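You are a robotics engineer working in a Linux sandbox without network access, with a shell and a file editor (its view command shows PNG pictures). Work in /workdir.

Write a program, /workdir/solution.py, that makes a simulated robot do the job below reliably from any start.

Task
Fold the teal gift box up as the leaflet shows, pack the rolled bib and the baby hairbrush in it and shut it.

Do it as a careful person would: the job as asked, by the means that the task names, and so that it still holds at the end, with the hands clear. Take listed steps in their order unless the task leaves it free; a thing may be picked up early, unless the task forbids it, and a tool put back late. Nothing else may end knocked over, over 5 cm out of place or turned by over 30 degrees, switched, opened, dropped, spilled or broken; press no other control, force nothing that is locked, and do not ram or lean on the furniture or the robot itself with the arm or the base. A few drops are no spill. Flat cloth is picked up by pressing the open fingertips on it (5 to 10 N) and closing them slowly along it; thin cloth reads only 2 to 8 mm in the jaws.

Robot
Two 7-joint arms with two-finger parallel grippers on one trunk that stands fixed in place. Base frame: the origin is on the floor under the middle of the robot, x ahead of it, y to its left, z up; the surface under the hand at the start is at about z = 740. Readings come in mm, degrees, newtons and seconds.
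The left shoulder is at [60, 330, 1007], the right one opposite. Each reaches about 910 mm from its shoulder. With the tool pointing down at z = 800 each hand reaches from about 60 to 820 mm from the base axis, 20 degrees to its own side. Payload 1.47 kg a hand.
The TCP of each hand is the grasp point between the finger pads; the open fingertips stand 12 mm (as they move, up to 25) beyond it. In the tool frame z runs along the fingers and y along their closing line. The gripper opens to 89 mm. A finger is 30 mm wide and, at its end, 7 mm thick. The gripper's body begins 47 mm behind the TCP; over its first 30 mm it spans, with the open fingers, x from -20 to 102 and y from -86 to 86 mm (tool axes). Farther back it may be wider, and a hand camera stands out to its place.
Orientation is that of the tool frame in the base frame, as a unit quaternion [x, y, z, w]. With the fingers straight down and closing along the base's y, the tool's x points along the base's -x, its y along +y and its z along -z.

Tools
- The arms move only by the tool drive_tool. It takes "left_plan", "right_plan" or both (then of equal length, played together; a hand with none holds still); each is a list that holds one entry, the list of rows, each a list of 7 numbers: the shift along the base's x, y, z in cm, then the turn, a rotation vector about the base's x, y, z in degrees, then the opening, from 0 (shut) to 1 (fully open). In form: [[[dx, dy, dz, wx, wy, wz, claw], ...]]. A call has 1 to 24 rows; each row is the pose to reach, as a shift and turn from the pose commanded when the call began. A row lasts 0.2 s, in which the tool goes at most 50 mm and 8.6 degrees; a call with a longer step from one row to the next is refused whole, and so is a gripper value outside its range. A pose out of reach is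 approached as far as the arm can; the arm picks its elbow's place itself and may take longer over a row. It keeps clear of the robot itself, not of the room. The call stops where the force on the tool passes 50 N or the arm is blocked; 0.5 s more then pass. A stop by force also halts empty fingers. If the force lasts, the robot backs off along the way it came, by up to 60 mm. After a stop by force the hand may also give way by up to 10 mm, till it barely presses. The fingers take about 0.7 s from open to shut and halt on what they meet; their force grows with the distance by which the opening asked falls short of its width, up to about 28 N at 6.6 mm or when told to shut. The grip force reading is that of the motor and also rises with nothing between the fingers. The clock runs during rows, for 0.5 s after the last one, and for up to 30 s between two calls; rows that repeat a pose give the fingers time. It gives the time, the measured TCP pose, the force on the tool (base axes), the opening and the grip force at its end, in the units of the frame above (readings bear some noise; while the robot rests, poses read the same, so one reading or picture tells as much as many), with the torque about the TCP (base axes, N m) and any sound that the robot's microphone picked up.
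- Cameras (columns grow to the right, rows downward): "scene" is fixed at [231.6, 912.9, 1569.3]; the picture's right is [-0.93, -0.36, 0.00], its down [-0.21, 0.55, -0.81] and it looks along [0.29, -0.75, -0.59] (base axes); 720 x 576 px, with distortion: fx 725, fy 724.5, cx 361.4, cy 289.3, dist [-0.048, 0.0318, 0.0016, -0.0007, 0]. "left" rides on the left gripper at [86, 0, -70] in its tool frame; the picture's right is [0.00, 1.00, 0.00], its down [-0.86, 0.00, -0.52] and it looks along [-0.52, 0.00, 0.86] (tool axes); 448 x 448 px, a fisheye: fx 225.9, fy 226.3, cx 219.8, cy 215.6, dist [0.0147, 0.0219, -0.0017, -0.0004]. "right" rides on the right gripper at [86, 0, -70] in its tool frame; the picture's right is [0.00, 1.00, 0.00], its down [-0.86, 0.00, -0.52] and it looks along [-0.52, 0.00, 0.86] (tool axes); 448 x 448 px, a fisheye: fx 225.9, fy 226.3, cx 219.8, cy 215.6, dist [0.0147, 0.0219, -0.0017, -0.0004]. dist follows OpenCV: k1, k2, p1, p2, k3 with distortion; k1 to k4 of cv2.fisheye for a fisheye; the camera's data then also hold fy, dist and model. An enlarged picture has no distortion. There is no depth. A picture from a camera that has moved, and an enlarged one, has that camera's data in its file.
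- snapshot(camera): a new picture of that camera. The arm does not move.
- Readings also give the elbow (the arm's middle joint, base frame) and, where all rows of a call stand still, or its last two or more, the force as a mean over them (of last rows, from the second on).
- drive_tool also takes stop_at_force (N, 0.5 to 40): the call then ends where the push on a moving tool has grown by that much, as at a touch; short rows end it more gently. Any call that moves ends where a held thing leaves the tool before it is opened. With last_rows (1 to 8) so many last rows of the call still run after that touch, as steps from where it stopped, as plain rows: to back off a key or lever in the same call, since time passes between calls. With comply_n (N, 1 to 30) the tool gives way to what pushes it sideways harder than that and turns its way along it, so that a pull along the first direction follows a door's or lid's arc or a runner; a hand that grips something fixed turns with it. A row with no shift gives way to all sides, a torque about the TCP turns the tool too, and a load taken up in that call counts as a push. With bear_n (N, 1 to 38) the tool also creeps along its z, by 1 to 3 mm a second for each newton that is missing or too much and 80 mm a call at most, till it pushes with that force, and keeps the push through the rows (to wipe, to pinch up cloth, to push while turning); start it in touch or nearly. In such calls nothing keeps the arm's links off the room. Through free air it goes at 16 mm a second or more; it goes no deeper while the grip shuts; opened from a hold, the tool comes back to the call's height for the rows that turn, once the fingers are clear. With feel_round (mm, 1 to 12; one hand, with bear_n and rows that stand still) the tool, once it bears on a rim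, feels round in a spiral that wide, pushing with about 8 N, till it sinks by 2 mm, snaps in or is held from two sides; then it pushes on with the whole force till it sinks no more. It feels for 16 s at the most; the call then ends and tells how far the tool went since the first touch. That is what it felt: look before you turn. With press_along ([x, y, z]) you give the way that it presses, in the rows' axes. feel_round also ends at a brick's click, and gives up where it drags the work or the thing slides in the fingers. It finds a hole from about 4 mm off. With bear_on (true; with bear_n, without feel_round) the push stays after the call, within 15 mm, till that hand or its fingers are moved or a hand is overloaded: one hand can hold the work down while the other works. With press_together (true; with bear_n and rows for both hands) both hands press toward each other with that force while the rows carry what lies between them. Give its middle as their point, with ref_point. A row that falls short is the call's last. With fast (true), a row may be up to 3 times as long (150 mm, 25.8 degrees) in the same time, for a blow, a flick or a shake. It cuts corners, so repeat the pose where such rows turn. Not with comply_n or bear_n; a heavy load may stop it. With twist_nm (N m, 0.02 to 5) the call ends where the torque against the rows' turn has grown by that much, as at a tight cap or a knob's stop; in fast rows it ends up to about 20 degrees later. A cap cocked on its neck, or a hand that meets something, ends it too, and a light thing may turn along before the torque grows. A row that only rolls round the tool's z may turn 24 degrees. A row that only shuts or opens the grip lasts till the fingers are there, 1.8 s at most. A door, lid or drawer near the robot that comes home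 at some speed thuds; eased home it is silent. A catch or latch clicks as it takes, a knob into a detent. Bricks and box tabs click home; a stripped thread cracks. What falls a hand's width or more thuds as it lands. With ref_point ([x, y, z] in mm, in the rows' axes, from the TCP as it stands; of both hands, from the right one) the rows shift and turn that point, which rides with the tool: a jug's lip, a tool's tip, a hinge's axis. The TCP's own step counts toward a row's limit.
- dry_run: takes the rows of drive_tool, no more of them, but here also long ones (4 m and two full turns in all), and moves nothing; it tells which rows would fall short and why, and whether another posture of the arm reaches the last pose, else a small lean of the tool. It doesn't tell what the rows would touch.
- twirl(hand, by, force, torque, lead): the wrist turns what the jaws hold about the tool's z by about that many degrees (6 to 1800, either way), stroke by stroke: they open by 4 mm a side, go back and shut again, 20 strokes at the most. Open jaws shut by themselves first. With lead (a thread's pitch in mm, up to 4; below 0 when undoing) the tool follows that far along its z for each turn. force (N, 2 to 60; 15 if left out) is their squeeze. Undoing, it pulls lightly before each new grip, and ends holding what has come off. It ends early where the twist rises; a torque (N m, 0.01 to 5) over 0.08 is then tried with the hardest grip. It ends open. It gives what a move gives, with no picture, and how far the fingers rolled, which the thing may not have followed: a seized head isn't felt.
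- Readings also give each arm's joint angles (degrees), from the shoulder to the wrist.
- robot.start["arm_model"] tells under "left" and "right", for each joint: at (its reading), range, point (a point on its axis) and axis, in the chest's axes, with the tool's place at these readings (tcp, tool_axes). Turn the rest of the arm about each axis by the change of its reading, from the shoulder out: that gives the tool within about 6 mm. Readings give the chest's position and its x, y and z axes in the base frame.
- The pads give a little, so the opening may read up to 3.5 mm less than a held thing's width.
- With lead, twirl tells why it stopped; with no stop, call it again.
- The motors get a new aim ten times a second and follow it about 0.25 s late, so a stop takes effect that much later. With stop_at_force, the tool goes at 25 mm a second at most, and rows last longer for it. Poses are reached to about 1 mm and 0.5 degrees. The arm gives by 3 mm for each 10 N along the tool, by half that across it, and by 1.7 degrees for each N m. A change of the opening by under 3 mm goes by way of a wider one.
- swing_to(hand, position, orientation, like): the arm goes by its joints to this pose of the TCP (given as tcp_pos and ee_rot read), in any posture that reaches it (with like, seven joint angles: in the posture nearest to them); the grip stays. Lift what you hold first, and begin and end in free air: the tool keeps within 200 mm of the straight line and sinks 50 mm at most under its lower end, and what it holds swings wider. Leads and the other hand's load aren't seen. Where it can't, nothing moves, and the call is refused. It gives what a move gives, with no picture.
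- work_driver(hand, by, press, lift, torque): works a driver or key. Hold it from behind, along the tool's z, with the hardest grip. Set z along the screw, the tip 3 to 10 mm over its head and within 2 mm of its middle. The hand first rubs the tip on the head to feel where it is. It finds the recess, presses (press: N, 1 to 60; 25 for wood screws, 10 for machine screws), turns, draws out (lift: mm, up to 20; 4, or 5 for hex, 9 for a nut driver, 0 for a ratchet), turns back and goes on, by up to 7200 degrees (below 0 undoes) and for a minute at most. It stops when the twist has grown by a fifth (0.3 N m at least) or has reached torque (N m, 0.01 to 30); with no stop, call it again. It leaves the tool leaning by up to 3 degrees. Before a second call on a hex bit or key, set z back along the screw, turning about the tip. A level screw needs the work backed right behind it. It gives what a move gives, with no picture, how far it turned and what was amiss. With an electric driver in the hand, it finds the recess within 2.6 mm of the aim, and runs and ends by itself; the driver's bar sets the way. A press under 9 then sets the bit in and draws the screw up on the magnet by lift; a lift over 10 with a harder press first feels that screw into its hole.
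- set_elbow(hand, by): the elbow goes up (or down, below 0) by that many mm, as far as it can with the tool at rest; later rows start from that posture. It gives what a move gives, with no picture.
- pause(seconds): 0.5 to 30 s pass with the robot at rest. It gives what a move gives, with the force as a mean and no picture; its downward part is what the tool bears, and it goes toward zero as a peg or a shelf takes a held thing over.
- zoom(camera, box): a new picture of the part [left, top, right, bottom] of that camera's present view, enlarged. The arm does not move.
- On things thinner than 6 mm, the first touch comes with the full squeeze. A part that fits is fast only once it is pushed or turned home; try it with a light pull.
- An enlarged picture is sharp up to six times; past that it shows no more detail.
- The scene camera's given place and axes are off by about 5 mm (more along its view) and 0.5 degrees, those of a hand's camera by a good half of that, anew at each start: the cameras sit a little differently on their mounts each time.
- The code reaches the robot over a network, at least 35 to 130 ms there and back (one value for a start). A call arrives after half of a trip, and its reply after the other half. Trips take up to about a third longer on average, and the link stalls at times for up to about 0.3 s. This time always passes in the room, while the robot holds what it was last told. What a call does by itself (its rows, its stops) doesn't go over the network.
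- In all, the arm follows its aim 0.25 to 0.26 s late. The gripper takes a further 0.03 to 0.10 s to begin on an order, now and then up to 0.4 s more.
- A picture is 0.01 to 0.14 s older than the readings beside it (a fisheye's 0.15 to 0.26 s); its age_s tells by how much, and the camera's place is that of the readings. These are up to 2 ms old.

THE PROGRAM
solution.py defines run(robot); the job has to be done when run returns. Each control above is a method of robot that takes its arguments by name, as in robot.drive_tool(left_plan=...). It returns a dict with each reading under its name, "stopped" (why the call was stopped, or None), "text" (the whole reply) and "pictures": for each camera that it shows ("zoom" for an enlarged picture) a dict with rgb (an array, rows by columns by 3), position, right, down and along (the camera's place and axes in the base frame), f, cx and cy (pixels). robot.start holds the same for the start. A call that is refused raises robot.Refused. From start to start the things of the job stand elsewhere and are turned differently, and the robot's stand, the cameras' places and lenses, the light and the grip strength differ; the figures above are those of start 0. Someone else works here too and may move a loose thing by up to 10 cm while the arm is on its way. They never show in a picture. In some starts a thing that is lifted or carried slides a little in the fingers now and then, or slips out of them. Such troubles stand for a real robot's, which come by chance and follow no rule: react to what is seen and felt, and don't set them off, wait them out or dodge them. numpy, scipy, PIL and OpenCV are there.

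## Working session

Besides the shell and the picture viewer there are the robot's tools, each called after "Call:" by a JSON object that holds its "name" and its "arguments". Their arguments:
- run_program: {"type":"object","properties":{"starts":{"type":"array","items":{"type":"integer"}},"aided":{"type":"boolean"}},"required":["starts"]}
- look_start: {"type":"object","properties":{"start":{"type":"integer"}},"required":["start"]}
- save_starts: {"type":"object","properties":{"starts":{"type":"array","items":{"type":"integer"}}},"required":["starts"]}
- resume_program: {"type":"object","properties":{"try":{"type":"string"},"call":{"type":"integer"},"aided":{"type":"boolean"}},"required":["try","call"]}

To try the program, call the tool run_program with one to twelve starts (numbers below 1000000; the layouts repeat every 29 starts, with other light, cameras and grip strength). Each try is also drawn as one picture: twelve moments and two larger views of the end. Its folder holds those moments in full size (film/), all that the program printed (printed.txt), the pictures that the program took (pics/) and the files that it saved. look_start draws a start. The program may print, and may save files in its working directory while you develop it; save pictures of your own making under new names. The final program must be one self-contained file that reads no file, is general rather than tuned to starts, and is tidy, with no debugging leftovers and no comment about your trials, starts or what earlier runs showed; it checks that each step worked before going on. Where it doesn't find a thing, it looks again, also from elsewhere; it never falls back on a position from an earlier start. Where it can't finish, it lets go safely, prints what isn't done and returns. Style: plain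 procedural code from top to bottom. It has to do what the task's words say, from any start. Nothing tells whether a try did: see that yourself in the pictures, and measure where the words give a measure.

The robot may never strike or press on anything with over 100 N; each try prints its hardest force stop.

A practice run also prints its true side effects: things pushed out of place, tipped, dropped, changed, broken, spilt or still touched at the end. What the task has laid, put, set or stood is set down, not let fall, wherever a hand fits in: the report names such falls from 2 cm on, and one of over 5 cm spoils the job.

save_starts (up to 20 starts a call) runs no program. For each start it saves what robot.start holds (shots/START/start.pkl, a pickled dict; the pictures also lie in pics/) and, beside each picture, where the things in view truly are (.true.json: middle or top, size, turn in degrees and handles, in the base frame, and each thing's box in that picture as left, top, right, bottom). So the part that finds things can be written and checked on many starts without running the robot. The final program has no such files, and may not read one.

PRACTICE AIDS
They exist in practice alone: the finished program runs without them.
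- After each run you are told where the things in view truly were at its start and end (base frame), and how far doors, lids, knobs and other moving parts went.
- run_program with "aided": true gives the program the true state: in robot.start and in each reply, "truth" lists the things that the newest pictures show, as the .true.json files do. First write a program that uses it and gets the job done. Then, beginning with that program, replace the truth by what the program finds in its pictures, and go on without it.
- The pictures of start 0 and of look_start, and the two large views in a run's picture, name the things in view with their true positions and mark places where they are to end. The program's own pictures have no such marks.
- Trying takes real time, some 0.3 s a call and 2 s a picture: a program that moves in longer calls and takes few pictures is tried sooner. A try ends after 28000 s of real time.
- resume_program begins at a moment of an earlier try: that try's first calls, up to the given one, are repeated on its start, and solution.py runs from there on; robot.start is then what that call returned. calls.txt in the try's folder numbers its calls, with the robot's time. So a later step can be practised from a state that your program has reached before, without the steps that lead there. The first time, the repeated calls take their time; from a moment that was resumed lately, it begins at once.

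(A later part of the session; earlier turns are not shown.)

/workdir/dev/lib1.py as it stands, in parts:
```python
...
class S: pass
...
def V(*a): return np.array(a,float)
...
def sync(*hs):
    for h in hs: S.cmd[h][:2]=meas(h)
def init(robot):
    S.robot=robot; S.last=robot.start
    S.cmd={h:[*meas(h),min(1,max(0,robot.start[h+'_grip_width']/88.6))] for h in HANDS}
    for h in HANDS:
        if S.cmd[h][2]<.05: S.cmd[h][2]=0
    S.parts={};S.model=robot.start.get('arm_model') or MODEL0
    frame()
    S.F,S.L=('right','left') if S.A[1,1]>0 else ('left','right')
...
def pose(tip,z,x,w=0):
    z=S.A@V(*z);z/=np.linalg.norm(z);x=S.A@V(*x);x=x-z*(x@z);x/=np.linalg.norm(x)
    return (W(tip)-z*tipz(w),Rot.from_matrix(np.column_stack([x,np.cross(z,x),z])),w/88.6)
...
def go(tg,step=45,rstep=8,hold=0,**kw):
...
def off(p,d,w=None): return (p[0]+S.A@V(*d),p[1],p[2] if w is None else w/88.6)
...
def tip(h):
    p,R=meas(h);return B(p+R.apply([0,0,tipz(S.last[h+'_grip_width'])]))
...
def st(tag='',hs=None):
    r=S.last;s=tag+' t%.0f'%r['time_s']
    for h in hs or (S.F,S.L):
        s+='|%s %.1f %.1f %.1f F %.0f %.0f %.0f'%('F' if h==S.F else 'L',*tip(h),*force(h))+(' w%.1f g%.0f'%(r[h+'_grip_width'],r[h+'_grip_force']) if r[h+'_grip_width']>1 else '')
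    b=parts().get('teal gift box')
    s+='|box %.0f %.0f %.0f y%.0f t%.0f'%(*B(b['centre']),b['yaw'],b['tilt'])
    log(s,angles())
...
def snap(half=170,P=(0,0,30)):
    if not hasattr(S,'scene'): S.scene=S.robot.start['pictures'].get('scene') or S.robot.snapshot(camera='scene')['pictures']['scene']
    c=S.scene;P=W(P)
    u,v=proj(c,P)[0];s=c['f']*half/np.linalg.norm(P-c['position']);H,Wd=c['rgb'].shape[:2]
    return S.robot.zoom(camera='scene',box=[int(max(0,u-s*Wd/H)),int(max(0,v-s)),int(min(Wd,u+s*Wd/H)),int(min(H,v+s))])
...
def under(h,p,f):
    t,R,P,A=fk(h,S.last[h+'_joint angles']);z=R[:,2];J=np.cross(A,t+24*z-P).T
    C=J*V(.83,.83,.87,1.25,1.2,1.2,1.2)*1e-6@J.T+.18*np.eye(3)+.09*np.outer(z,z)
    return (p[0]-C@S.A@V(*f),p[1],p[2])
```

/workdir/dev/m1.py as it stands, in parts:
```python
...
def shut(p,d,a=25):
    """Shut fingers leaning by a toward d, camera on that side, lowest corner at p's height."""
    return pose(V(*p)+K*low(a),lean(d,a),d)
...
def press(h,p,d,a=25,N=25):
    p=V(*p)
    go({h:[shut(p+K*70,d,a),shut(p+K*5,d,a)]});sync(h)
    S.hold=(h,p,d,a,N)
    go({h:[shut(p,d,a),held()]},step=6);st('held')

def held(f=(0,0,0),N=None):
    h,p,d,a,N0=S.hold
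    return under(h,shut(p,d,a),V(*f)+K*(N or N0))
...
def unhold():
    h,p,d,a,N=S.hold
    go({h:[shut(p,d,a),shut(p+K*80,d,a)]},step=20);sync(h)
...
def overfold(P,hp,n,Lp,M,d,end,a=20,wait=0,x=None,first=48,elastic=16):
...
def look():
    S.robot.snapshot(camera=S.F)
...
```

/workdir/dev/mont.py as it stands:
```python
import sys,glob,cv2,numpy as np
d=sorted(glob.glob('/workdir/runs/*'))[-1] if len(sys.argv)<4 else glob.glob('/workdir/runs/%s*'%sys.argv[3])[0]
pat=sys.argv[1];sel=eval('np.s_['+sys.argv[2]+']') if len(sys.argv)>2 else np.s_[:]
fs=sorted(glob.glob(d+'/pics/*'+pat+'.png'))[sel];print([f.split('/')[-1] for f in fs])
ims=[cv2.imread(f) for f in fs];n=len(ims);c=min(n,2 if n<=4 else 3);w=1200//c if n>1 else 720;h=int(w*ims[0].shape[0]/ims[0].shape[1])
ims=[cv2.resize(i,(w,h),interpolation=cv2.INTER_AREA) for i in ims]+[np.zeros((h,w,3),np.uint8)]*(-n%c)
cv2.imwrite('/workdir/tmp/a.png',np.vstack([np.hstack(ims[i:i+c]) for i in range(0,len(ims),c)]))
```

```bash
cd /workdir; cat dev/b.sh dev/l.sh; cat dev/lib1.py; cat dev/m1.py; cat dev/e.py
```

```text
#!/bin/bash
cd /workdir; cat dev/lib1.py dev/m1.py dev/e.py > solution.py; python3 -m py_compile solution.py
#!/bin/bash
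cd /workdir; d=$(ls -d runs/* | tail -1); echo $d; cat $d/log.txt | sed -E "s/ (${2:-xx})=[0-9]+//g" | cut -c1-200 | tail -${1:-70}
import numpy as np, time, pickle, cv2, builtins
from scipy.spatial.transform import Rotation as Rot
np.set_printoptions(precision=1, suppress=True, linewidth=200)
HANDS=('left','right')
class S: pass
def log(*a):
    with open('log.txt','a') as f: builtins.print(*a,file=f)
def sn(a): return np.sin(np.radians(a))
def cs(a): return np.cos(np.radians(a))
def V(*a): return np.array(a,float)
X,Y,K=np.eye(3)
def meas(h):
    return V(*S.last[h+'_tcp_pos']),Rot.from_quat(S.last[h+'_ee_rot'])
def sync(*hs):
    for h in hs: S.cmd[h][:2]=meas(h)
def init(robot):
    S.robot=robot; S.last=robot.start
    S.cmd={h:[*meas(h),min(1,max(0,robot.start[h+'_grip_width']/88.6))] for h in HANDS}
    for h in HANDS:
        if S.cmd[h][2]<.05: S.cmd[h][2]=0
    S.parts={};S.model=robot.start.get('arm_model') or MODEL0
    frame()
    S.F,S.L=('right','left') if S.A[1,1]>0 else ('left','right')
def parts():
    for t in S.last.get('truth',[]): S.parts[t['name'].replace('teal gift box ','')]=t
    return S.parts
def frame():
    P=parts();t=P['teal gift box'];S.O=V(*t['centre'][:2],740.)
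    by=Rot.from_euler('z',t['yaw'],degrees=True).apply(Y);bx=np.cross(by,K)
    S.A=np.column_stack([bx*np.sign(bx[0]),by,K])
def W(p): return S.O+S.A@V(*p)
def B(p): return S.A.T@(V(*p)-S.O)
def tipz(w): return np.sqrt(55**2-(w/2-8.6)**2)-30.0
def pose(tip,z,x,w=0):
    z=S.A@V(*z);z/=np.linalg.norm(z);x=S.A@V(*x);x=x-z*(x@z);x/=np.linalg.norm(x)
    return (W(tip)-z*tipz(w),Rot.from_matrix(np.column_stack([x,np.cross(z,x),z])),w/88.6)
def lean(d,a): return -K*cs(a)-V(*d)*sn(a)
def rows(a,targets,step=45,rstep=8):
    out=[]
    for b in targets:
        w=(b[1]*a[1].inv()).as_rotvec()
        n=max(1,int(np.ceil(np.linalg.norm(b[0]-a[0])/step-1e-6)),int(np.ceil(np.degrees(np.linalg.norm(w))/rstep-1e-6)))
        out+=[(a[0]+(b[0]-a[0])*t,Rot.from_rotvec(w*t)*a[1],b[2]) for t in np.arange(1,n+1)/n];a=b
    return out
def plan(h,P):
    p0,R0,_=S.cmd[h]
    return [[[*map(float,(p-p0)/10),*map(float,np.degrees((R*R0.inv()).as_rotvec())),float(min(1,g))] for p,R,g in P]]
def go(tg,step=45,rstep=8,hold=0,**kw):
    P={h:rows(S.cmd[h],[t] if isinstance(t[0],np.ndarray) else t,step,rstep) for h,t in tg.items()}
    n=max(map(len,P.values()))+hold
    P={h:p+[p[-1]]*(n-len(p)) for h,p in P.items()}
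    for i in range(0,n,24):
        r=S.robot.drive_tool(**{h+'_plan':plan(h,p[i:i+24]) for h,p in P.items()},**kw);S.last=r
        for l in r['text'].split('\n'):
            if 'reach' in l: log('   !',l[:5],l[-110:])
            elif ('stopped' in l and 'as was asked' not in l) or 'sound' in l or 'hear' in l: log('   !',l[:260])
        for h,p in P.items():
            S.cmd[h]=list(p[i:i+24][-1])
            if r['stopped']: sync(h)
        with open('rec.txt','a') as f:
            for h in HANDS: builtins.print(int(h=='left'),*S.cmd[h][0],*S.cmd[h][1].as_quat(),*r[h+'_tcp_pos'],*r[h+'_ee_rot'],*r[h+'_force'],*r[h+'_ft_torque'],*r[h+'_joint angles'],r[h+'_grip_width'],file=f)
        if r['stopped']: break
    return r
def off(p,d,w=None): return (p[0]+S.A@V(*d),p[1],p[2] if w is None else w/88.6)
def swing(h,p,like=None):
    kw={} if like is None else dict(like=list(map(float,like)))
    S.last=S.robot.swing_to(hand=h,position=list(map(float,p[0])),orientation=list(map(float,p[1].as_quat())),**kw)
    S.cmd[h][:2]=p[:2]
def pause(t): S.last=S.robot.pause(seconds=t)
def tip(h):
    p,R=meas(h);return B(p+R.apply([0,0,tipz(S.last[h+'_grip_width'])]))
def force(h): return S.A.T@V(*S.last[h+'_force'])
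def angles():
    return ' '.join('%s=%.0f'%(''.join(w[0] for w in k.split()) if k!='lid' else 'lid',t['now']) for k,t in sorted(parts().items()) if 'now' in t and abs(t['now'])>1.5)
def ang(n): return parts()[n]['now']
def st(tag='',hs=None):
    r=S.last;s=tag+' t%.0f'%r['time_s']
    for h in hs or (S.F,S.L):
        s+='|%s %.1f %.1f %.1f F %.0f %.0f %.0f'%('F' if h==S.F else 'L',*tip(h),*force(h))+(' w%.1f g%.0f'%(r[h+'_grip_width'],r[h+'_grip_force']) if r[h+'_grip_width']>1 else '')
    b=parts().get('teal gift box')
    s+='|box %.0f %.0f %.0f y%.0f t%.0f'%(*B(b['centre']),b['yaw'],b['tilt'])
    log(s,angles())
def proj(c,P):
    P=np.atleast_2d(np.array(P,float))-np.array(c['position'])
    x,y,z=P@np.array(c['right']),P@np.array(c['down']),P@np.array(c['along'])
    m=c.get('model');d=c.get('dist')
    if m=='fisheye':
        r=np.hypot(x,y)+1e-9;t=np.arctan2(r,z);td=t*(1+d[0]*t**2+d[1]*t**4+d[2]*t**6+d[3]*t**8)
        a,b=x/r*td,y/r*td
    else:
        a,b=x/z,y/z
        if d is not None:
            r2=a*a+b*b;k=1+d[0]*r2+d[1]*r2**2+d[4]*r2**3
            a,b=a*k+2*d[2]*a*b+d[3]*(r2+2*a*a),b*k+d[2]*(r2+2*b*b)+2*d[3]*a*b
    return np.column_stack([c['f']*a+c['cx'],c.get('fy',c['f'])*b+c['cy']])
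def snap(half=170,P=(0,0,30)):
    if not hasattr(S,'scene'): S.scene=S.robot.start['pictures'].get('scene') or S.robot.snapshot(camera='scene')['pictures']['scene']
    c=S.scene;P=W(P)
    u,v=proj(c,P)[0];s=c['f']*half/np.linalg.norm(P-c['position']);H,Wd=c['rgb'].shape[:2]
    return S.robot.zoom(camera='scene',box=[int(max(0,u-s*Wd/H)),int(max(0,v-s)),int(min(Wd,u+s*Wd/H)),int(min(H,v+s))])
MODEL0={'left': {'at': [28.92, -2.11, 3.33, 107.65, 0.12, 74.47, -147.77], 'range': [[-175.0, 175.0], [-116.0, 118.0], [-175.0, 175.0], [-3.0, 181.0], [-175.0, 175.0], [-95.0, 178.0], [-175.0, 175.0]], 'point': [[60.0, 330.0, 0.0], [60.0, 330.0, 0.0], [50.5, 335.2, 292.8], [94.9, 307.2, 294.7], [391.6, 120.1, 277.7], [391.6, 120.1, 277.7], [455.9, 79.6, 180.6]], 'axis': [[0.0, 0.0, -1.0], [0.4836, 0.8753, 0.0], [0.0323, -0.0178, -0.9993], [0.5336, 0.8458, 0.0021], [-0.8152, 0.5136, 0.2679], [0.5331, 0.8461, 0.0001], [0.0001, -0.0001, 1.0]], 'slides': [False, False, False, False, False, False, False], 'tcp': [455.9, 79.6, 30.9], 'tool_axes': [[-1.0, -0.0003, 0.0001], [-0.0003, 1.0, 0.0001], [-0.0001, 0.0001, -1.0]]}, 'right': {'at': [75.16, -30.02, -62.24, 123.47, -27.5, 73.55, -155.19], 'range': [[-175.0, 175.0], [-116.0, 118.0], [-175.0, 175.0], [-3.0, 181.0], [-175.0, 175.0], [-95.0, 178.0], [-175.0, 175.0]], 'point': [[60.0, -330.0, 0.0], [60.0, -330.0, 0.0], [22.4, -471.7, 253.7], [72.8, -463.2, 265.9], [403.6, -349.5, 234.9], [403.6, -349.5, 234.9], [472.6, -317.6, 137.9]], 'axis': [[0.0, 0.0, 1.0], [-0.9666, 0.2562, 0.0], [-0.1282, -0.4837, 0.8658], [-0.2539, 0.8599, 0.4428], [0.8704, 0.4028, -0.2831], [-0.42, 0.9075, -0.0001], [0.0002, 0.0, -1.0]], 'slides': [False, False, False, False, False, False, False], 'tcp': [472.6, -317.6, -11.9], 'tool_axes': [[-1.0, -0.0004, -0.0002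], [-0.0004, 1.0, 0.0], [0.0002, 0.0, -1.0]]}}

def fk(h,q):
    m=S.model[h];R=np.eye(3);t=np.zeros(3);pts=[];axs=[]
    for a,p,d in zip(np.array(m['axis']),np.array(m['point']),np.radians(np.array(q)-m['at'])):
        pts.append(R@p+t);axs.append(R@a)
        Q=Rot.from_rotvec(a/np.linalg.norm(a)*d).as_matrix()
        t=t+R@(p-Q@p);R=R@Q
    return R@m['tcp']+t,R@np.array(m['tool_axes']).T,np.array(pts),np.array(axs)
def under(h,p,f):
    t,R,P,A=fk(h,S.last[h+'_joint angles']);z=R[:,2];J=np.cross(A,t+24*z-P).T
    C=J*V(.83,.83,.87,1.25,1.2,1.2,1.2)*1e-6@J.T+.18*np.eye(3)+.09*np.outer(z,z)
    return (p[0]-C@S.A@V(*f),p[1],p[2])
def low(a): return 14*sn(a)
def shut(p,d,a=25):
    """Shut fingers leaning by a toward d, camera on that side, lowest corner at p's height."""
    return pose(V(*p)+K*low(a),lean(d,a),d)
def drag(O2,yaw2=0):
    F,L=S.F,S.L;P={F:(V(0,-165,3),-Y),L:(V(0,285,3),Y)};N=12
    go({h:[shut(p+K*60,d,20),shut(p+K*5,d,20)] for h,(p,d) in P.items()});sync(F,L)
    at=lambda h:shut(*P[h],20)
    go({h:[at(h),under(h,at(h),K*N)] for h in P},step=5);st('pressed')
    def stage(c2,a):
        c1=W((0,60,0));A1=S.A;T={F:[],L:[]};old={h:at(h)[0] for h in P}
        for t in np.linspace(0,1,int(max(np.linalg.norm(c2-c1)/15,abs(a)*225/15))+3)[1:]:
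            S.A=Rot.from_euler('z',a*t).as_matrix()@A1;S.O=c1+(c2-c1)*t-S.A@V(0,60,0)
            for h in P:
                v=S.A.T@(at(h)[0]-old[h]);old[h]=at(h)[0]
                T[h].append(under(h,at(h),K*N-.37*N*v/(np.linalg.norm(v)+1e-9)))
        go({h:T[h]+[under(h,at(h),K*N)] for h in P});st('dragged')
    stage(W((0,60,0)),np.radians(yaw2)-np.arctan2(S.A[1,0],S.A[0,0]))
    stage(O2+S.A@V(0,60,0),0)
    go({h:[at(h),shut(p+K*70,d,20)] for h,(p,d) in P.items()});sync(F,L);st('up');frame()
def press(h,p,d,a=25,N=25):
    p=V(*p)
    go({h:[shut(p+K*70,d,a),shut(p+K*5,d,a)]});sync(h)
    S.hold=(h,p,d,a,N)
    go({h:[shut(p,d,a),held()]},step=6);st('held')

def held(f=(0,0,0),N=None):
    h,p,d,a,N0=S.hold
    return under(h,shut(p,d,a),V(*f)+K*(N or N0))
def slide(v):
    h,p,d,a,N=S.hold;v=V(*v);f=-3.5*v/np.linalg.norm(v);a0=[held(N=10),held(f,10)];S.O=S.O+S.A@v
    go({h:a0+[held(f,10),held(N=10),held()]},step=10);reframe();st('slid')
def reframe():
    h,p,d,a,N=S.hold;q=W(p);d=S.A@d;frame();S.hold=(h,B(q),S.A.T@d,a,N)
def unhold():
    h,p,d,a,N=S.hold
    go({h:[shut(p,d,a),shut(p+K*80,d,a)]},step=20);sync(h)
def crack(P,at,n,corner,M,end,elastic,N=16):
    """Friction lift of a flat panel's edge: corner(t) is the edge's place at angle t."""
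    H=S.hold[0];u0=corner(0)[0]+6;Lp=np.linalg.norm(corner(60)-corner(0));trim=0
    go({P:[at(u0+9,60),at(u0+9,3)]});sync(P)
    for k in range(4):
        def lean_on(N): return {P:under(P,at(u0-trim,0),K*2+n*N),H:held(-n*N*.7)}
        go({P:[at(u0+7,1),at(u0+6,0),under(P,at(u0+5,0),K*2),under(P,at(u0+2,0),K*2+n),lean_on(2)[P]],H:held()})
        go(lean_on(N*.6),step=2,hold=2);st('touch')
        trim+=np.clip((N*.6-force(P)@n)/1.4,-4,4)
        go(lean_on(N),step=2,hold=2);st('edge %.1f'%trim)
        ok=True
        for ts in ([0,1,2,4,6,9,12,16,20,25,30],np.linspace(30,end,5)[1:]):
            TP,TH=[],[]
            for t in ts:
                g=t-np.degrees(np.arcsin(M*min(1,t/elastic)/N/Lp));f=N*(n*cs(g)+K*sn(g));u,z=corner(t)
                TP.append(under(P,at(u+6-trim-sn(t),z),f));TH.append(held(-n*(f@n)*.7))
            go({P:TP,H:TH},hold=2);st('first')
            if force(P)@f/N<4: ok=ts[0]>0;break
        go({P:[at(u0-trim+8,z-5),at(u0-trim+16,4)],H:held()},step=15);sync(P);st('rest')
        if ok: return
def overfold(P,hp,n,Lp,M,d,end,a=20,wait=0,x=None,first=48,elastic=16):
    hp=V(*hp);n=V(*n);H=S.hold[0]
    at=lambda u,z:shut(hp+n*u+K*z,d,a)
    corner=lambda t,r=Lp:V(r*cs(t)+1.5*sn(t),1.5+r*sn(t)-1.5*cs(t))
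    crack(P,at,n,corner,M,first,elastic)
    def arc(t):
        u,z=corner(t,np.interp(t,[80,110],[Lp,Lp-11]))
        f=n*M/max(z,35) if t<60 else (n*sn(t)-K*cs(t))*M/np.hypot(u,z)
        return under(P,at(u+np.interp(t,[60,85],[12,6]),max(3,z-np.interp(t,[60,85,110],[14,11,0]))),f)
    go({P:[arc(t) for t in (15,22,30,37,44,52,60)]},hold=2);st('60')
    go({P:[arc(t) for t in list(range(70,end-5,10))+[end-4,end]]},hold=2);st('end')
    if wait: pause(wait);st('end')
    go({P:[arc(t) for t in range(end-20,90,-15)]+[at(max(24,corner(end*.45)[0]+14),47),at(max(24,corner(end*.45)[0]+14),100)]});sync(P);st('free')
def ear(P,sx,sy,end=148,wait=2,a=20):
    hp=V(sx*98,sy*73.4,0)
    def at(t,gap=0,up=0):
        e=Y*sy*cs(t)-X*sx*sn(t);m=Y*sy*sn(t)+X*sx*cs(t);r=np.interp(t,[20,45,90,145],[49,44,41,36])
        s=max(15*abs(m[1])+6*abs(m[0]),7*abs(m[1])+13*abs(m[0]))
        return shut(hp+e*r+m*(1.5+s+gap)+K*(up+np.interp(t,[-20,45,90],[4,10,12])),Y*sy,a)
    go({P:[at(-20,gap=14,up=70),at(-20,gap=14)]});sync(P)
    for ts in ([-20,-10,0,10,20,30],[45,60,75,90],[105,120,135,end]):
        go({P:[at(t) for t in ts]});st('ear%d'%ts[-1],[P])
    pause(wait)
    go({P:[at(t) for t in (130,110,90,70)]+[at(65,up=70)]});sync(P);st('free',[P])
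def look():
    S.robot.snapshot(camera=S.F)
def front():
    P,H=S.F,S.hold[0];n=-Y;M=225
    at=lambda u,z:pose((0,-76.5-u-9,z),-K,-Y)
    def chain(a,b,r=50):
        c=min(b/2,20);return V(53*cs(a)+7*cs(a+b-c)+r*cs(a+b)+1.5*sn(a+b),1.5+53*sn(a)+7*sn(a+b-c)+r*sn(a+b)-1.5*cs(a+b))
    crack(P,at,n,lambda t:chain(0,t),M,42,28,N=14)
    def edge(a,b):
        u,z=chain(a,b);return under(P,at(u+6,max(2,z-14)),n*M/max(z,35)*min(1,b/30))
    def face(a,b,r=36):
        u,z=chain(a,b,r);return under(P,at(u+6,z),(n*sn(a+b)-K*cs(a+b))*M/(r+7))
    go({P:[edge(0,12),edge(2,22),edge(6,32),edge(10,42)],H:held(-n*3)},step=6,hold=1);st('42')
    go({P:[edge(10,55),edge(10,68),face(10,80)]},step=6,hold=1);st('80')
    go({P:[face(8,95),face(5,110),face(0,125)],H:held()},step=6,hold=1);st('125')
    go({P:[face(0,140),face(0,155),face(0,165)]},step=6,hold=1);st('165');look()
    pause(6);st('165')
    go({P:[face(0,b) for b in (145,125,105,85)]+[at(85,50),at(85,95)]});sync(P);st('free');look()
def pinch():
    P=S.F
    def at(t,w,up=0):
        z=lean(Y,t*.5)
        return pose(V(0,-76.5-53*cs(t),1.5+53*sn(t))-z*(32+up),z,X,w)
    def grip(y,z,w,a):
        """outer fingertip's inner edge at (y,z), tool leaning a outward"""
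        return pose(V(0,y,z)+w/2*V(0,cs(a),sn(a)),lean(-Y,a),X,w)
    go({P:[at(0,50,50),at(0,50)]});go({P:at(0,0)},hold=4);st('grip')
    go({P:[at(t,0) for t in (4,10,18,26,34,40)]},hold=3);st('40')
    go({P:[at(t,0) for t in (30,20)]})
    go({P:grip(-155,40,88,5)},step=8);go({P:grip(-138,4,88,15)},step=10);st('behind')
    def push(t,w=88):
        a=np.interp(t,[20,60],[15,30]);r=np.interp(t,[15,60],[53,42]);drop=np.interp(t,[15,60],[11,0])
        return under(P,grip(-76.5-r*cs(t)-1.5*sn(t)+drop*np.tan(np.radians(a))*.5,1.5+r*sn(t)-drop,w,a),(-Y*sn(t)-K*cs(t))*4)
    go({P:[push(t) for t in (15,22,30,38,46,54,62)]},step=8,hold=1);st('62');look()
    go({P:[push(t) for t in (68,74)]},step=8,hold=1);st('74')
    go({P:[push(78,w) for w in (75,60,48)]},step=8,hold=2);st('over');look()
    for g in ((-85,36,46,25),(-84,32,44,21),(-83,27,42,16),(-81,21,37,9),(-79,16,28,0),(-78,13,20,0),(-78,12,14,0)):
        go({P:under(P,grip(*g),K*4)},step=4,rstep=3,hold=1);st('down');look()
        if np.linalg.norm(force(P))>22: break
    else:
        go({P:[grip(-73,12,0,0)]},hold=4);st('shut');look()
    go({P:off(S.cmd[P],(0,0,0),45)},hold=2);st('open');go({P:pose((0,-73,90),-K,X,40)});sync(P);st('free');look()
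def nudge(P,sx,y=-50):
    at=lambda x,z:pose((sx*(x+15),y,z),-K,X)
    go({P:[at(118,90),at(118,38),at(104,38)]});go({P:at(96.5,38)},step=3,hold=2);st('nudge')
    go({P:[at(118,38),at(118,90)]});sync(P);st('nudged')
def run(robot):
    init(robot);F,L=S.F,S.L
    S.cmd[F][2]=0
    go({F:pose((0,-120,100),-K,X)})
    nudge(F,1);go({F:pose((0,-120,95),-K,X)});nudge(F,-1)
    pinch()
```

```bash
cd /workdir; dev/l.sh 40 'lbe|rbe'; tail -32 runs/041_start0/calls.txt | cut -c1-140; python3 dev/mont.py _right -9:
```

```text
runs/041_start0
nudge t185|F 112.5 -50.4 38.4 F 1 0 1|L 0.3 34.6 8.9 F 1 1 23|box 0 0 1 y-3 t0 iw=9 lfe=78 ls=81 rfe=81 rs=91 wt=87
nudged t186|F 133.7 -50.6 89.7 F -1 0 -1|L 0.3 34.6 8.9 F 0 -0 22|box 0 0 1 y-3 t0 iw=9 lfe=78 ls=81 rfe=81 rs=83 wt=87
nudge t191|F -111.4 -49.0 38.8 F -0 -1 0|L 0.3 34.6 8.9 F -0 -0 22|box 0 0 1 y-3 t0 iw=9 lfe=78 ls=92 rfe=81 rs=83 wt=87
nudged t193|F -133.5 -48.5 91.2 F -1 1 -0|L 0.3 34.5 8.9 F 0 1 22|box 0 0 1 y-3 t0 iw=9 lfe=78 ls=85 rfe=81 rs=83 wt=87
grip t197|F 0.2 -131.0 33.4 F -0 0 1 w3.2 g25|L 0.2 34.5 8.9 F 1 0 23|box 0 0 1 y-3 t0 iw=8 lfe=78 ls=85 rfe=81 rs=83 wt=82
40 t199|F -0.4 -109.0 64.4 F 1 -3 -3 w3.2 g24|L 0.1 34.3 8.9 F 1 1 23|box 0 -1 2 y-3 t0 fw=37 iw=6 lfe=78 ls=84 rfe=81 rs=83 wt=68
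behind t203|F -0.2 -96.9 15.5 F 2 0 1 w88.4 g0|L 0.1 34.4 8.9 F -1 1 22|box 0 -1 1 y-3 t0 fw=10 iw=7 lfe=78 ls=83 rfe=81 rs=83 wt=80
62 t206|F 0.8 -60.6 61.4 F 0 -3 -1 w88.9 g2|L 0.1 34.5 8.9 F 0 0 23|box 0 0 1 y-3 t0 fw=61 iw=8 lfe=82 ls=80 rfe=83 rs=81 wt=82
74 t208|F 0.9 -53.0 64.3 F -0 -5 1 w88.9 g2|L 0.1 34.5 8.9 F 1 2 23|box 0 0 1 y-3 t0 fw=72 iw=8 lfe=90 ls=80 rfe=88 rs=81 wt=78
over t209|F 0.4 -64.7 55.1 F 2 -2 2 w48.5 g2|L 0.1 34.5 8.9 F -1 -0 23|box 0 0 1 y-3 t0 fw=79 iw=11 lfe=95 ls=83 rfe=93 rs=83 wt=76
   ! stopped in row 3 (right hand): the held thing left the tool; the commanded pose is now the measured one
down t211|F 0.4 -65.2 50.7 F 1 -1 -1 w46.2 g1|L 0.6 35.5 9.6 F -0 2 1|box 1 3 2 y-3 t1 fw=72 iw=10 lfe=88 ls=88 rfe=88 rs=88 wt=90
down t213|F 0.9 -62.3 44.9 F -3 -1 12 w45.1 g3|L -0.1 34.7 9.1 F -1 0 2|box 1 4 1 y-3 t0 fw=75 iw=20 lfe=89 ls=90 rfe=89 rs=90 wt=88
down t214|F 1.4 -61.1 42.2 F -5 -2 19 w44.4 g8|L 0.1 34.9 9.2 F 1 0 1|box 2 4 1 y-3 t0 fw=77 iw=43 lfe=90 ls=90 rfe=90 rs=90 wt=73
   ! stopped in row 4 (right hand): the held thing left the tool; the commanded pose is now the measured one
down t215|F 2.1 -60.7 34.3 F 2 1 1 w37.0 g1|L -0.1 34.5 9.2 F 0 0 1|box 2 2 1 y-3 t0 fw=86 iw=44 lfe=89 ls=90 rfe=89 rs=90 wt=83
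down t219|F -1.0 -65.9 12.9 F 0 0 -1 w28.9 g1|L 0.0 34.4 9.5 F -0 -0 0|box 1 -2 2 y-3 t0 fw=89 iw=59 lfe=90 ls=90 rfe=90 rs=90 wt=96
down t220|F -1.2 -67.9 12.1 F 0 2 2 w24.3 g13|L -0.1 34.3 9.4 F -1 -1 1|box 1 -2 1 y-3 t0 fw=89 iw=65 lfe=90 ls=90 rfe=90 rs=90 wt=96
down t221|F -0.8 -69.9 12.4 F -0 2 7 w23.0 g23|L -0.1 34.5 9.4 F 1 -0 0|box 1 -3 1 y-3 t0 fw=89 iw=72 lfe=90 ls=90 rfe=90 rs=90 wt=90
shut t222|F 0.5 -72.9 12.2 F 0 1 4 w21.2 g25|L -0.0 34.5 9.3 F 0 -0 1|box 2 -5 1 y-3 t0 fw=89 iw=78 lfe=90 ls=90 rfe=90 rs=90 wt=86
open t224|F -0.6 -73.4 11.8 F 0 -0 -0 w45.4 g0|L -0.1 34.4 9.4 F -1 -0 -0|box 2 -6 1 y-3 t0 fw=89 iw=78 lfe=90 ls=90 rfe=90 rs=90 wt=86
free t225|F -1.2 -74.0 90.6 F 0 -0 0 w40.5 g0|L -0.1 34.4 9.4 F 1 -0 0|box 2 -6 1 y-3 t0 fw=51 iw=37 lfe=85 ls=87 rfe=85 rs=87 wt=76
91 191.4 s drive_tool
92 192.6 s drive_tool
93 195.1 s drive_tool
94 196.7 s drive_tool
95 199.0 s drive_tool
96 199.9 s drive_tool
97 201.1 s drive_tool
98 203.2 s drive_tool
99 206.5 s drive_tool
100 206.5 s snapshot
101 207.7 s drive_tool
102 209.4 s drive_tool
103 209.5 s snapshot
104 210.6 s drive_tool
105 210.7 s snapshot
106 212.7 s drive_tool
107 212.8 s snapshot
108 213.9 s drive_tool
109 214.0 s snapshot
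110 215.3 s drive_tool
111 215.4 s snapshot
112 218.6 s drive_tool
113 218.7 s snapshot
114 219.8 s drive_tool
115 219.9 s snapshot
116 220.8 s drive_tool
117 220.9 s snapshot
118 222.4 s drive_tool
119 222.5 s snapshot
120 224.0 s drive_tool
121 225.1 s drive_tool
122 225.2 s snapshot
['136_right.png', '138_right.png', '140_right.png', '142_right.png', '144_right.png', '146_right.png', '148_right.png', '151_right.png', '154_right.png']
```

View /workdir/tmp/a.png

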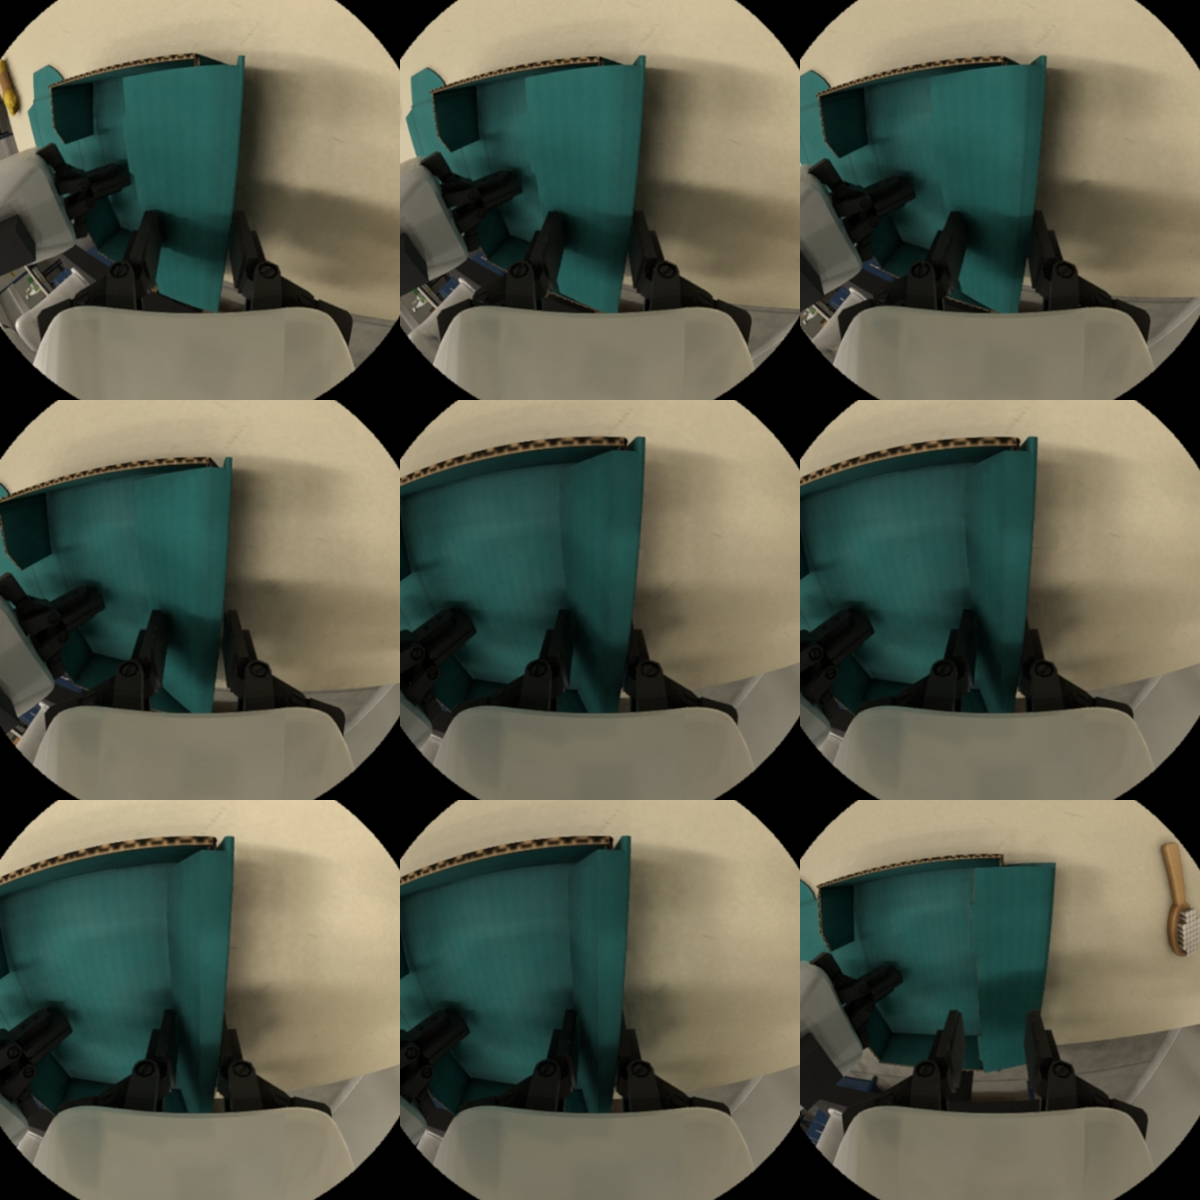

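```bash
cd /workdir; cat >> dev/m1.py <<'E'
def rehold(h,d,N=25):
    t=tip(h);S.hold=(h,V(t[0],t[1],3),d,25,N)
E
cat > dev/e.py <<'E'
def run(robot):
    init(robot);F,L=S.F,S.L
    rehold(L,Y,35);st('start')
    go({L:held()},step=4,hold=2);st('held')
    y=tip(F)[1]
    go({F:pose((0,y,10),-K,X,30)},hold=3);st('open')
    go({F:pose((0,y,5.5),-K,X,30)},hold=1);st('low')
    go({F:pose((0,y,5),-K,X,0)},hold=5);st('shut');look()
    for f in (5,10,15,20,25,30):
        go({F:under(F,pose((0,-78+S.last[F+'_grip_width']/2,5),-K,X,0),Y*f),L:held(-Y*f*.6)},step=2,hold=3);st('pull%d'%f)
        if S.last[F+'_grip_width']<11: break
    look()
    go({F:pose((0,-73,5),-K,X,0),L:held()},hold=2);st('relax')
    go({F:off(S.cmd[F],(0,0,2),45)},hold=2);st('open');go({F:pose((0,-73,90),-K,X,40)});sync(F);st('free');look()
E
dev/b.sh
```

```text
(no output)
```

Call:
{"name": "resume_program", "arguments": {"try": "041_start0", "call": 118, "aided": true}}

```text
start 0: the program ran to its end; ended at 236 s after 11 calls; force stops 0; side effects: gift box is still touched; picture: runs/042_start0/film.png
truly, at the start (base frame, mm): teal gift box middle [609.0, -131.0, 741.0], turned -7.0 degrees; rolled bib middle [717.0, 280.0, 753.0], turned 29.0 degrees; teal gift box inside top [609.0, -130.0, 743.0], turned -7.0 degrees; baby hairbrush middle [629.0, -412.0, 752.0], turned 24.0 degrees; teal gift box left front ear middle [475.0, -218.0, 741.0], turned to -0.0 degrees (shut 90.0, open 0.0); teal gift box inner wall middle [590.0, -293.0, 741.0], turned to -0.0 degrees (shut 90.0, open 0.0); teal gift box wall top middle [593.0, -264.0, 741.0], turned to -0.0 degrees (shut 90.0, open 0.0); teal gift box front wall middle [597.0, -234.0, 741.0], turned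 to -0.0 degrees (shut 90.0, open 0.0); teal gift box left lid wing middle [522.0, 85.0, 741.0], turned to 0.0 degrees (shut 90.0, open 0.0); teal gift box left back ear middle [499.0, -15.0, 741.0], turned to 0.0 degrees (shut 90.0, open 0.0); teal gift box left side middle [487.0, -117.0, 741.0], turned to 0.0 degrees (shut 90.0, open 0.0); teal gift box lid middle [633.0, 68.0, 741.0], turned to 0.0 degrees (shut 90.0, open 0.0); thumb nut middle [525.0, -560.0, 748.0], turned 90.0 degrees; teal gift box back wall middle [622.0, -29.0, 741.0], turned to -0.0 degrees (shut 90.0, open 0.0); teal gift box right front ear middle [719.0, -248.0, 741.0], turned to -0.0 degrees (shut 90.0, open 0.0); teal gift box lid flap middle [644.0, 161.0, 741.0], turned to 0.0 degrees (shut 90.0, open 0.0)
truly, at the end (base frame, mm): teal gift box middle [556.0, -133.0, 741.0], turned -3.0 degrees; rolled bib middle [717.0, 280.0, 753.0], turned 29.0 degrees; teal gift box inside top [556.0, -132.0, 743.0], turned -3.0 degrees; baby hairbrush middle [629.0, -412.0, 752.0], turned 24.0 degrees; teal gift box wall top middle [552.0, -207.0, 795.0], turned to 82.4 degrees (shut 90.0, open 0.0); teal gift box back wall middle [562.0, -30.0, 741.0], turned to 0.2 degrees (shut 90.0, open 0.0); teal gift box left back ear middle [492.0, -51.0, 768.0], turned to 79.3 degrees (shut 90.0, open 0.0); teal gift box right back ear middle [629.0, -59.0, 768.0], turned to 79.3 degrees (shut 90.0, open 0.0); teal gift box inner wall middle [553.0, -203.0, 769.0], turned to 96.8 degrees (shut 90.0, open 0.0); teal gift box front wall middle [552.0, -210.0, 768.0], turned to 89.5 degrees (shut 90.0, open 0.0); teal gift box left side middle [459.0, -128.0, 768.0], turned to 88.8 degrees (shut 90.0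, open 0.0); teal gift box left front ear middle [485.0, -203.0, 769.0], turned to 89.6 degrees (shut 90.0, open 0.0); teal gift box right front ear middle [620.0, -210.0, 769.0], turned to 89.6 degrees (shut 90.0, open 0.0); teal gift box right side middle [653.0, -139.0, 768.0], turned to 88.8 degrees (shut 90.0, open 0.0); teal gift box lid middle [567.0, 68.0, 742.0], turned to -0.2 degrees (shut 90.0, open 0.0); teal gift box left lid wing middle [455.0, 77.0, 742.0], turned to 0.0 degrees (shut 90.0, open 0.0)
truly, parts that move: teal gift box left front ear turns from 90 (shut) to 0 (open) degrees: -0 at the start, -0 to 94.7 on the way, 89.6 at the end; teal gift box inner wall turns from 90 (shut) to 0 (open) degrees: -0 at the start, -0 to 108.4 on the way, 96.8 at the end; teal gift box wall top turns from 90 (shut) to 0 (open) degrees: -0 at the start, -0 to 96.3 on the way, 82.4 at the end; teal gift box front wall turns from 90 (shut) to 0 (open) degrees: -0 at the start, -0 to 90.2 on the way, 89.5 at the end; teal gift box left lid wing turns from 90 (shut) to 0 (open) degrees: 0 at the start, 0 to 0 on the way, 0 at the end; teal gift box left back ear turns from 90 (shut) to 0 (open) degrees: 0 at the start, 0 to 79.7 on the way, 79.3 at the end; teal gift box left side turns from 90 (shut) to 0 (open) degrees: 0 at the start, 0 to 91.7 on the way, 88.8 at the end; teal gift box lid turns from 90 (shut) to 0 (open) degrees: 0 at the start, -0.2 to 0 on the way, -0.2 at the end
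```

```bash
cd /workdir; dev/l.sh 40 'lbe|rbe'
```

```text
runs/042_start0
start t222|F -1.7 -68.1 12.0 F 2 -0 4 w21.3 g24|L -2.3 39.3 9.6 F 0 -0 1|box 0 0 1 y-3 t0 fw=89 iw=78 lfe=90 ls=90 rfe=90 rs=90 wt=86
held t225|F -2.1 -68.6 12.1 F 3 -0 5 w20.6 g23|L -2.5 39.5 8.8 F -2 1 34|box 0 -1 1 y-3 t0 fw=89 iw=80 lfe=90 ls=90 rfe=90 rs=90 wt=85
open t226|F -1.7 -68.8 8.7 F -0 0 1 w29.2 g0|L -2.5 39.5 8.8 F -2 3 36|box 0 -1 1 y-3 t0 fw=89 iw=80 lfe=90 ls=90 rfe=90 rs=90 wt=85
low t227|F -1.2 -69.5 4.4 F -1 0 -0 w29.2 g0|L -2.5 39.5 8.8 F -3 1 35|box 0 -1 1 y-3 t0 fw=89 iw=80 lfe=90 ls=90 rfe=90 rs=90 wt=85
shut t229|F -0.8 -73.9 3.9 F -1 -6 2 w9.2 g28|L -2.5 39.6 8.8 F -2 1 35|box 0 0 1 y-3 t0 fw=90 iw=108 lfe=90 ls=88 rfe=90 rs=88 wt=72
pull5 t232|F -0.8 -73.8 3.9 F 0 4 0 w9.2 g28|L -2.4 39.6 9.0 F -1 -2 34|box 0 0 1 y-3 t0 fw=90 iw=107 lfe=90 ls=88 rfe=90 rs=88 wt=73
relax t233|F -0.8 -73.9 3.8 F -0 -1 4 w9.2 g28|L -2.3 39.6 8.9 F 1 -0 33|box 0 0 1 y-3 t0 fw=90 iw=106 lfe=90 ls=88 rfe=90 rs=88 wt=75
   ! heard: click, click
open t234|F -1.0 -73.7 7.0 F -1 -0 0 w45.7 g0|L -2.4 39.6 8.9 F 0 -0 34|box 0 0 1 y-3 t0 fw=90 iw=97 lfe=90 ls=89 rfe=90 rs=89 wt=82
free t236|F -0.2 -73.2 87.9 F -1 0 -0 w40.5 g0|L -2.4 39.6 8.9 F -0 1 34|box 0 0 1 y-3 t0 fw=90 iw=97 lfe=90 ls=89 rfe=90 rs=89 wt=82
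```

```bash
cd /workdir
ls tmp | head -50; ls runs/001_start0/pics runs/002_start0/pics 2>/dev/null | head -30; tail -3 runs/042_start0/calls.txt
```

```text
a.png
a.py
m0.png
m12.png
m24.png
127 233.8 s drive_tool
128 235.5 s drive_tool
129 235.6 s snapshot
```

```bash
cd /workdir; ls runs | head; ls runs/00*/ | head -30; find runs -name '*zoom*.png' | head -5; ls pics | head
```

```text
003_start5
004_start8
005_start0
006_start0
007_start0
008_start0
009_start0
010_start0
011_start0
012_start0
runs/003_start5/:
calls.txt
film
film.png
pics
printed.txt
solution.py

runs/004_start8/:
calls.txt
film
film.png
pics
printed.txt
solution.py

runs/005_start0/:
calls.txt
film
film.png
log.txt
p.pkl
pics
printed.txt
solution.py

runs/006_start0/:
calls.txt
film
film.png
runs/027_start0/pics/109_zoom.png
runs/027_start0/pics/071_zoom.png
runs/027_start0/pics/096_zoom.png
runs/027_start0/pics/107_zoom.png
runs/027_start0/pics/111_zoom.png
```

```bash
cd /workdir; ls -la runs/003_start5/pics runs/004_start8/pics pics | head -50
```

```text
pics:
total 8
drwxr-xr-x 2 agent agent 4096 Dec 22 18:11 .
drwxr-xr-x 9 agent agent 4096 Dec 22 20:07 ..

runs/003_start5/pics:
total 4996
drwxr-xr-x 2 agent agent   4096 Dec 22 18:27 .
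drwxr-xr-x 4 agent agent   4096 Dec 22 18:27 ..
-rw-r--r-- 1 agent agent    272 Jan  1  1970 000_left.json
-rw-r--r-- 1 agent agent 234877 Jan  1  1970 000_left.png
-rw-r--r-- 1 agent agent    269 Jan  1  1970 000_right.json
-rw-r--r-- 1 agent agent 247539 Jan  1  1970 000_right.png
-rw-r--r-- 1 agent agent    273 Jan  1  1970 000_scene.json
-rw-r--r-- 1 agent agent 515108 Jan  1  1970 000_scene.png
-rw-r--r-- 1 agent agent    195 Jan  1  1970 001_zoom.json
-rw-r--r-- 1 agent agent 528452 Jan  1  1970 001_zoom.png
-rw-r--r-- 1 agent agent    196 Jan  1  1970 002_zoom.json
-rw-r--r-- 1 agent agent 497783 Jan  1  1970 002_zoom.png
-rw-r--r-- 1 agent agent    197 Jan  1  1970 003_zoom.json
-rw-r--r-- 1 agent agent 461711 Jan  1  1970 003_zoom.png
-rw-r--r-- 1 agent agent    196 Jan  1  1970 004_zoom.json
-rw-r--r-- 1 agent agent 558524 Jan  1  1970 004_zoom.png
-rw-r--r-- 1 agent agent    197 Jan  1  1970 005_zoom.json
-rw-r--r-- 1 agent agent 552843 Jan  1  1970 005_zoom.png
-rw-r--r-- 1 agent agent    195 Jan  1  1970 006_zoom.json
-rw-r--r-- 1 agent agent 508820 Jan  1  1970 006_zoom.png
-rw-r--r-- 1 agent agent    196 Jan  1  1970 007_zoom.json
-rw-r--r-- 1 agent agent 466275 Jan  1  1970 007_zoom.png
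-rw-r--r-- 1 agent agent    195 Jan  1  1970 008_zoom.json
-rw-r--r-- 1 agent agent 469626 Jan  1  1970 008_zoom.png

runs/004_start8/pics:
total 3300
drwxr-xr-x 2 agent agent   4096 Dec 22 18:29 .
drwxr-xr-x 4 agent agent   4096 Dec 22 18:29 ..
-rw-r--r-- 1 agent agent    271 Jan  1  1970 000_left.json
-rw-r--r-- 1 agent agent 244457 Jan  1  1970 000_left.png
-rw-r--r-- 1 agent agent    271 Jan  1  1970 000_right.json
-rw-r--r-- 1 agent agent 252756 Jan  1  1970 000_right.png
-rw-r--r-- 1 agent agent    272 Jan  1  1970 000_scene.json
-rw-r--r-- 1 agent agent 508472 Jan  1  1970 000_scene.png
-rw-r--r-- 1 agent agent    195 Jan  1  1970 004_zoom.json
-rw-r--r-- 1 agent agent 463885 Jan  1  1970 004_zoom.png
-rw-r--r-- 1 agent agent    195 Jan  1  1970 006_zoom.json
-rw-r--r-- 1 agent agent 465518 Jan  1  1970 006_zoom.png
-rw-r--r-- 1 agent agent    195 Jan  1  1970 008_zoom.json
-rw-r--r-- 1 agent agent 465083 Jan  1  1970 008_zoom.png
-rw-r--r-- 1 agent agent    195 Jan  1  1970 010_zoom.json
-rw-r--r-- 1 agent agent 461472 Jan  1  1970 010_zoom.png
```

```bash
cd /workdir; python3 - <<'E'
from PIL import Image
import glob
fs=sorted(glob.glob('runs/003_start5/pics/*zoom.png'))[:4]+sorted(glob.glob('runs/004_start8/pics/*zoom.png'))[:2]
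W=Image.new('RGB',(1440,772))
for i,f in enumerate(fs): W.paste(Image.open(f).resize((480,386)),(i%3*480,i//3*386))
W.save('tmp/a.png')
E
```

```text
(no output)
```

View /workdir/tmp/a.png

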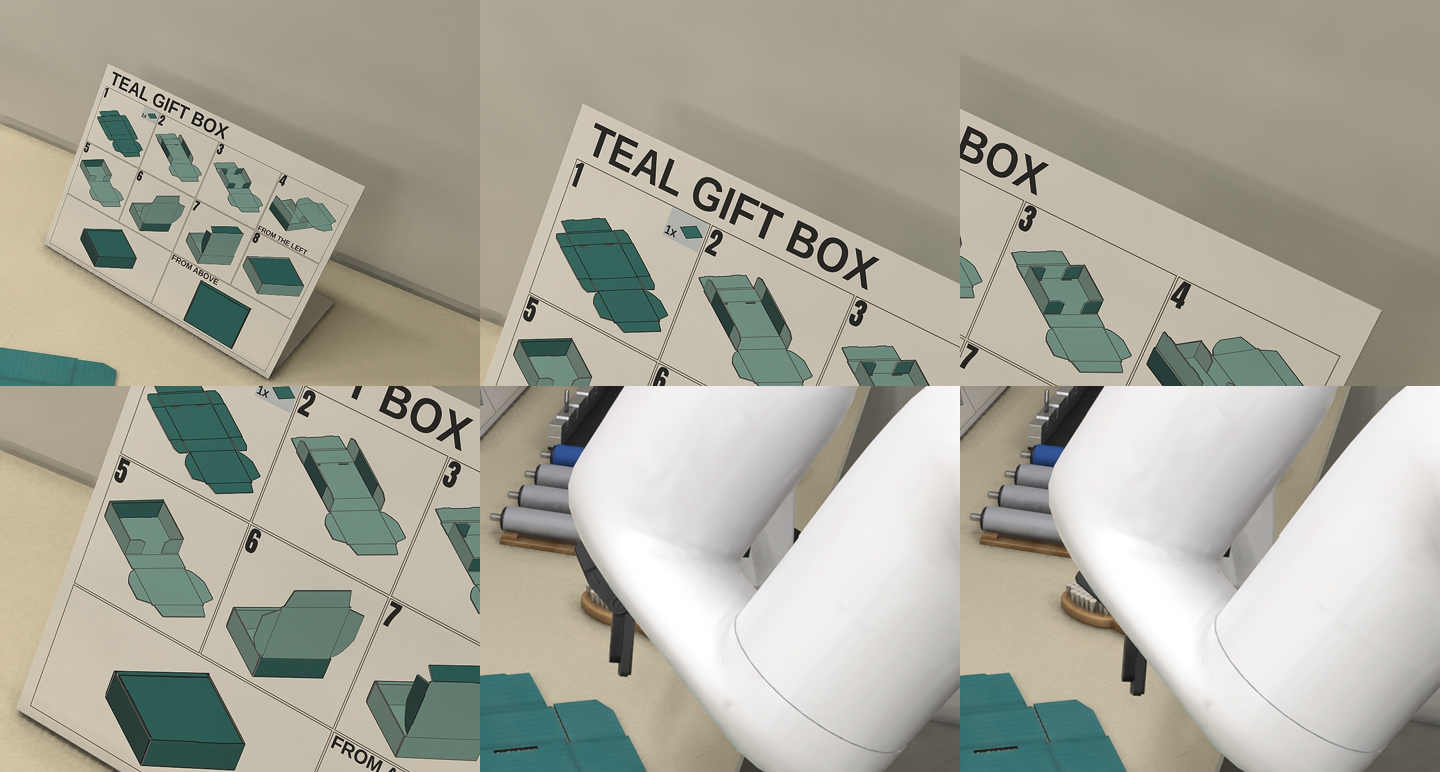

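```bash
cd /workdir; python3 - <<'E'
s=open('dev/m1.py').read()
s=s.replace("""    at=lambda u,z:shut(hp+n*u+K*z,d,a)
    corner=lambda t,r=Lp""","""    at=(lambda u,z:shut(hp+n*u+K*z,d,a)) if a else (lambda u,z:pose(hp+n*(u+9)+K*z,-K,n))
    corner=lambda t,r=Lp""")
open('dev/m1.py','w').write(s)
E
cat > dev/e.py <<'E'
def run(robot):
    init(robot);F,L=S.F,S.L
    rehold(L,Y,35);unhold()
    go({L:pose((0,340,110),-K,Y),F:shut((0,-60,110),-Y)})
    press(F,(0,200,3),-Y,22)
    overfold(L,(0,272.5,0),Y,45,200,Y,160,a=0,wait=3);snap(220,(0,150,30))
    overfold(L,(92,215,0),X,45,150,Y,160,wait=3)
    overfold(L,(-92,215,0),-X,45,150,Y,160,wait=3);snap(220,(0,150,30))
E
dev/b.sh
```

```text
(no output)
```

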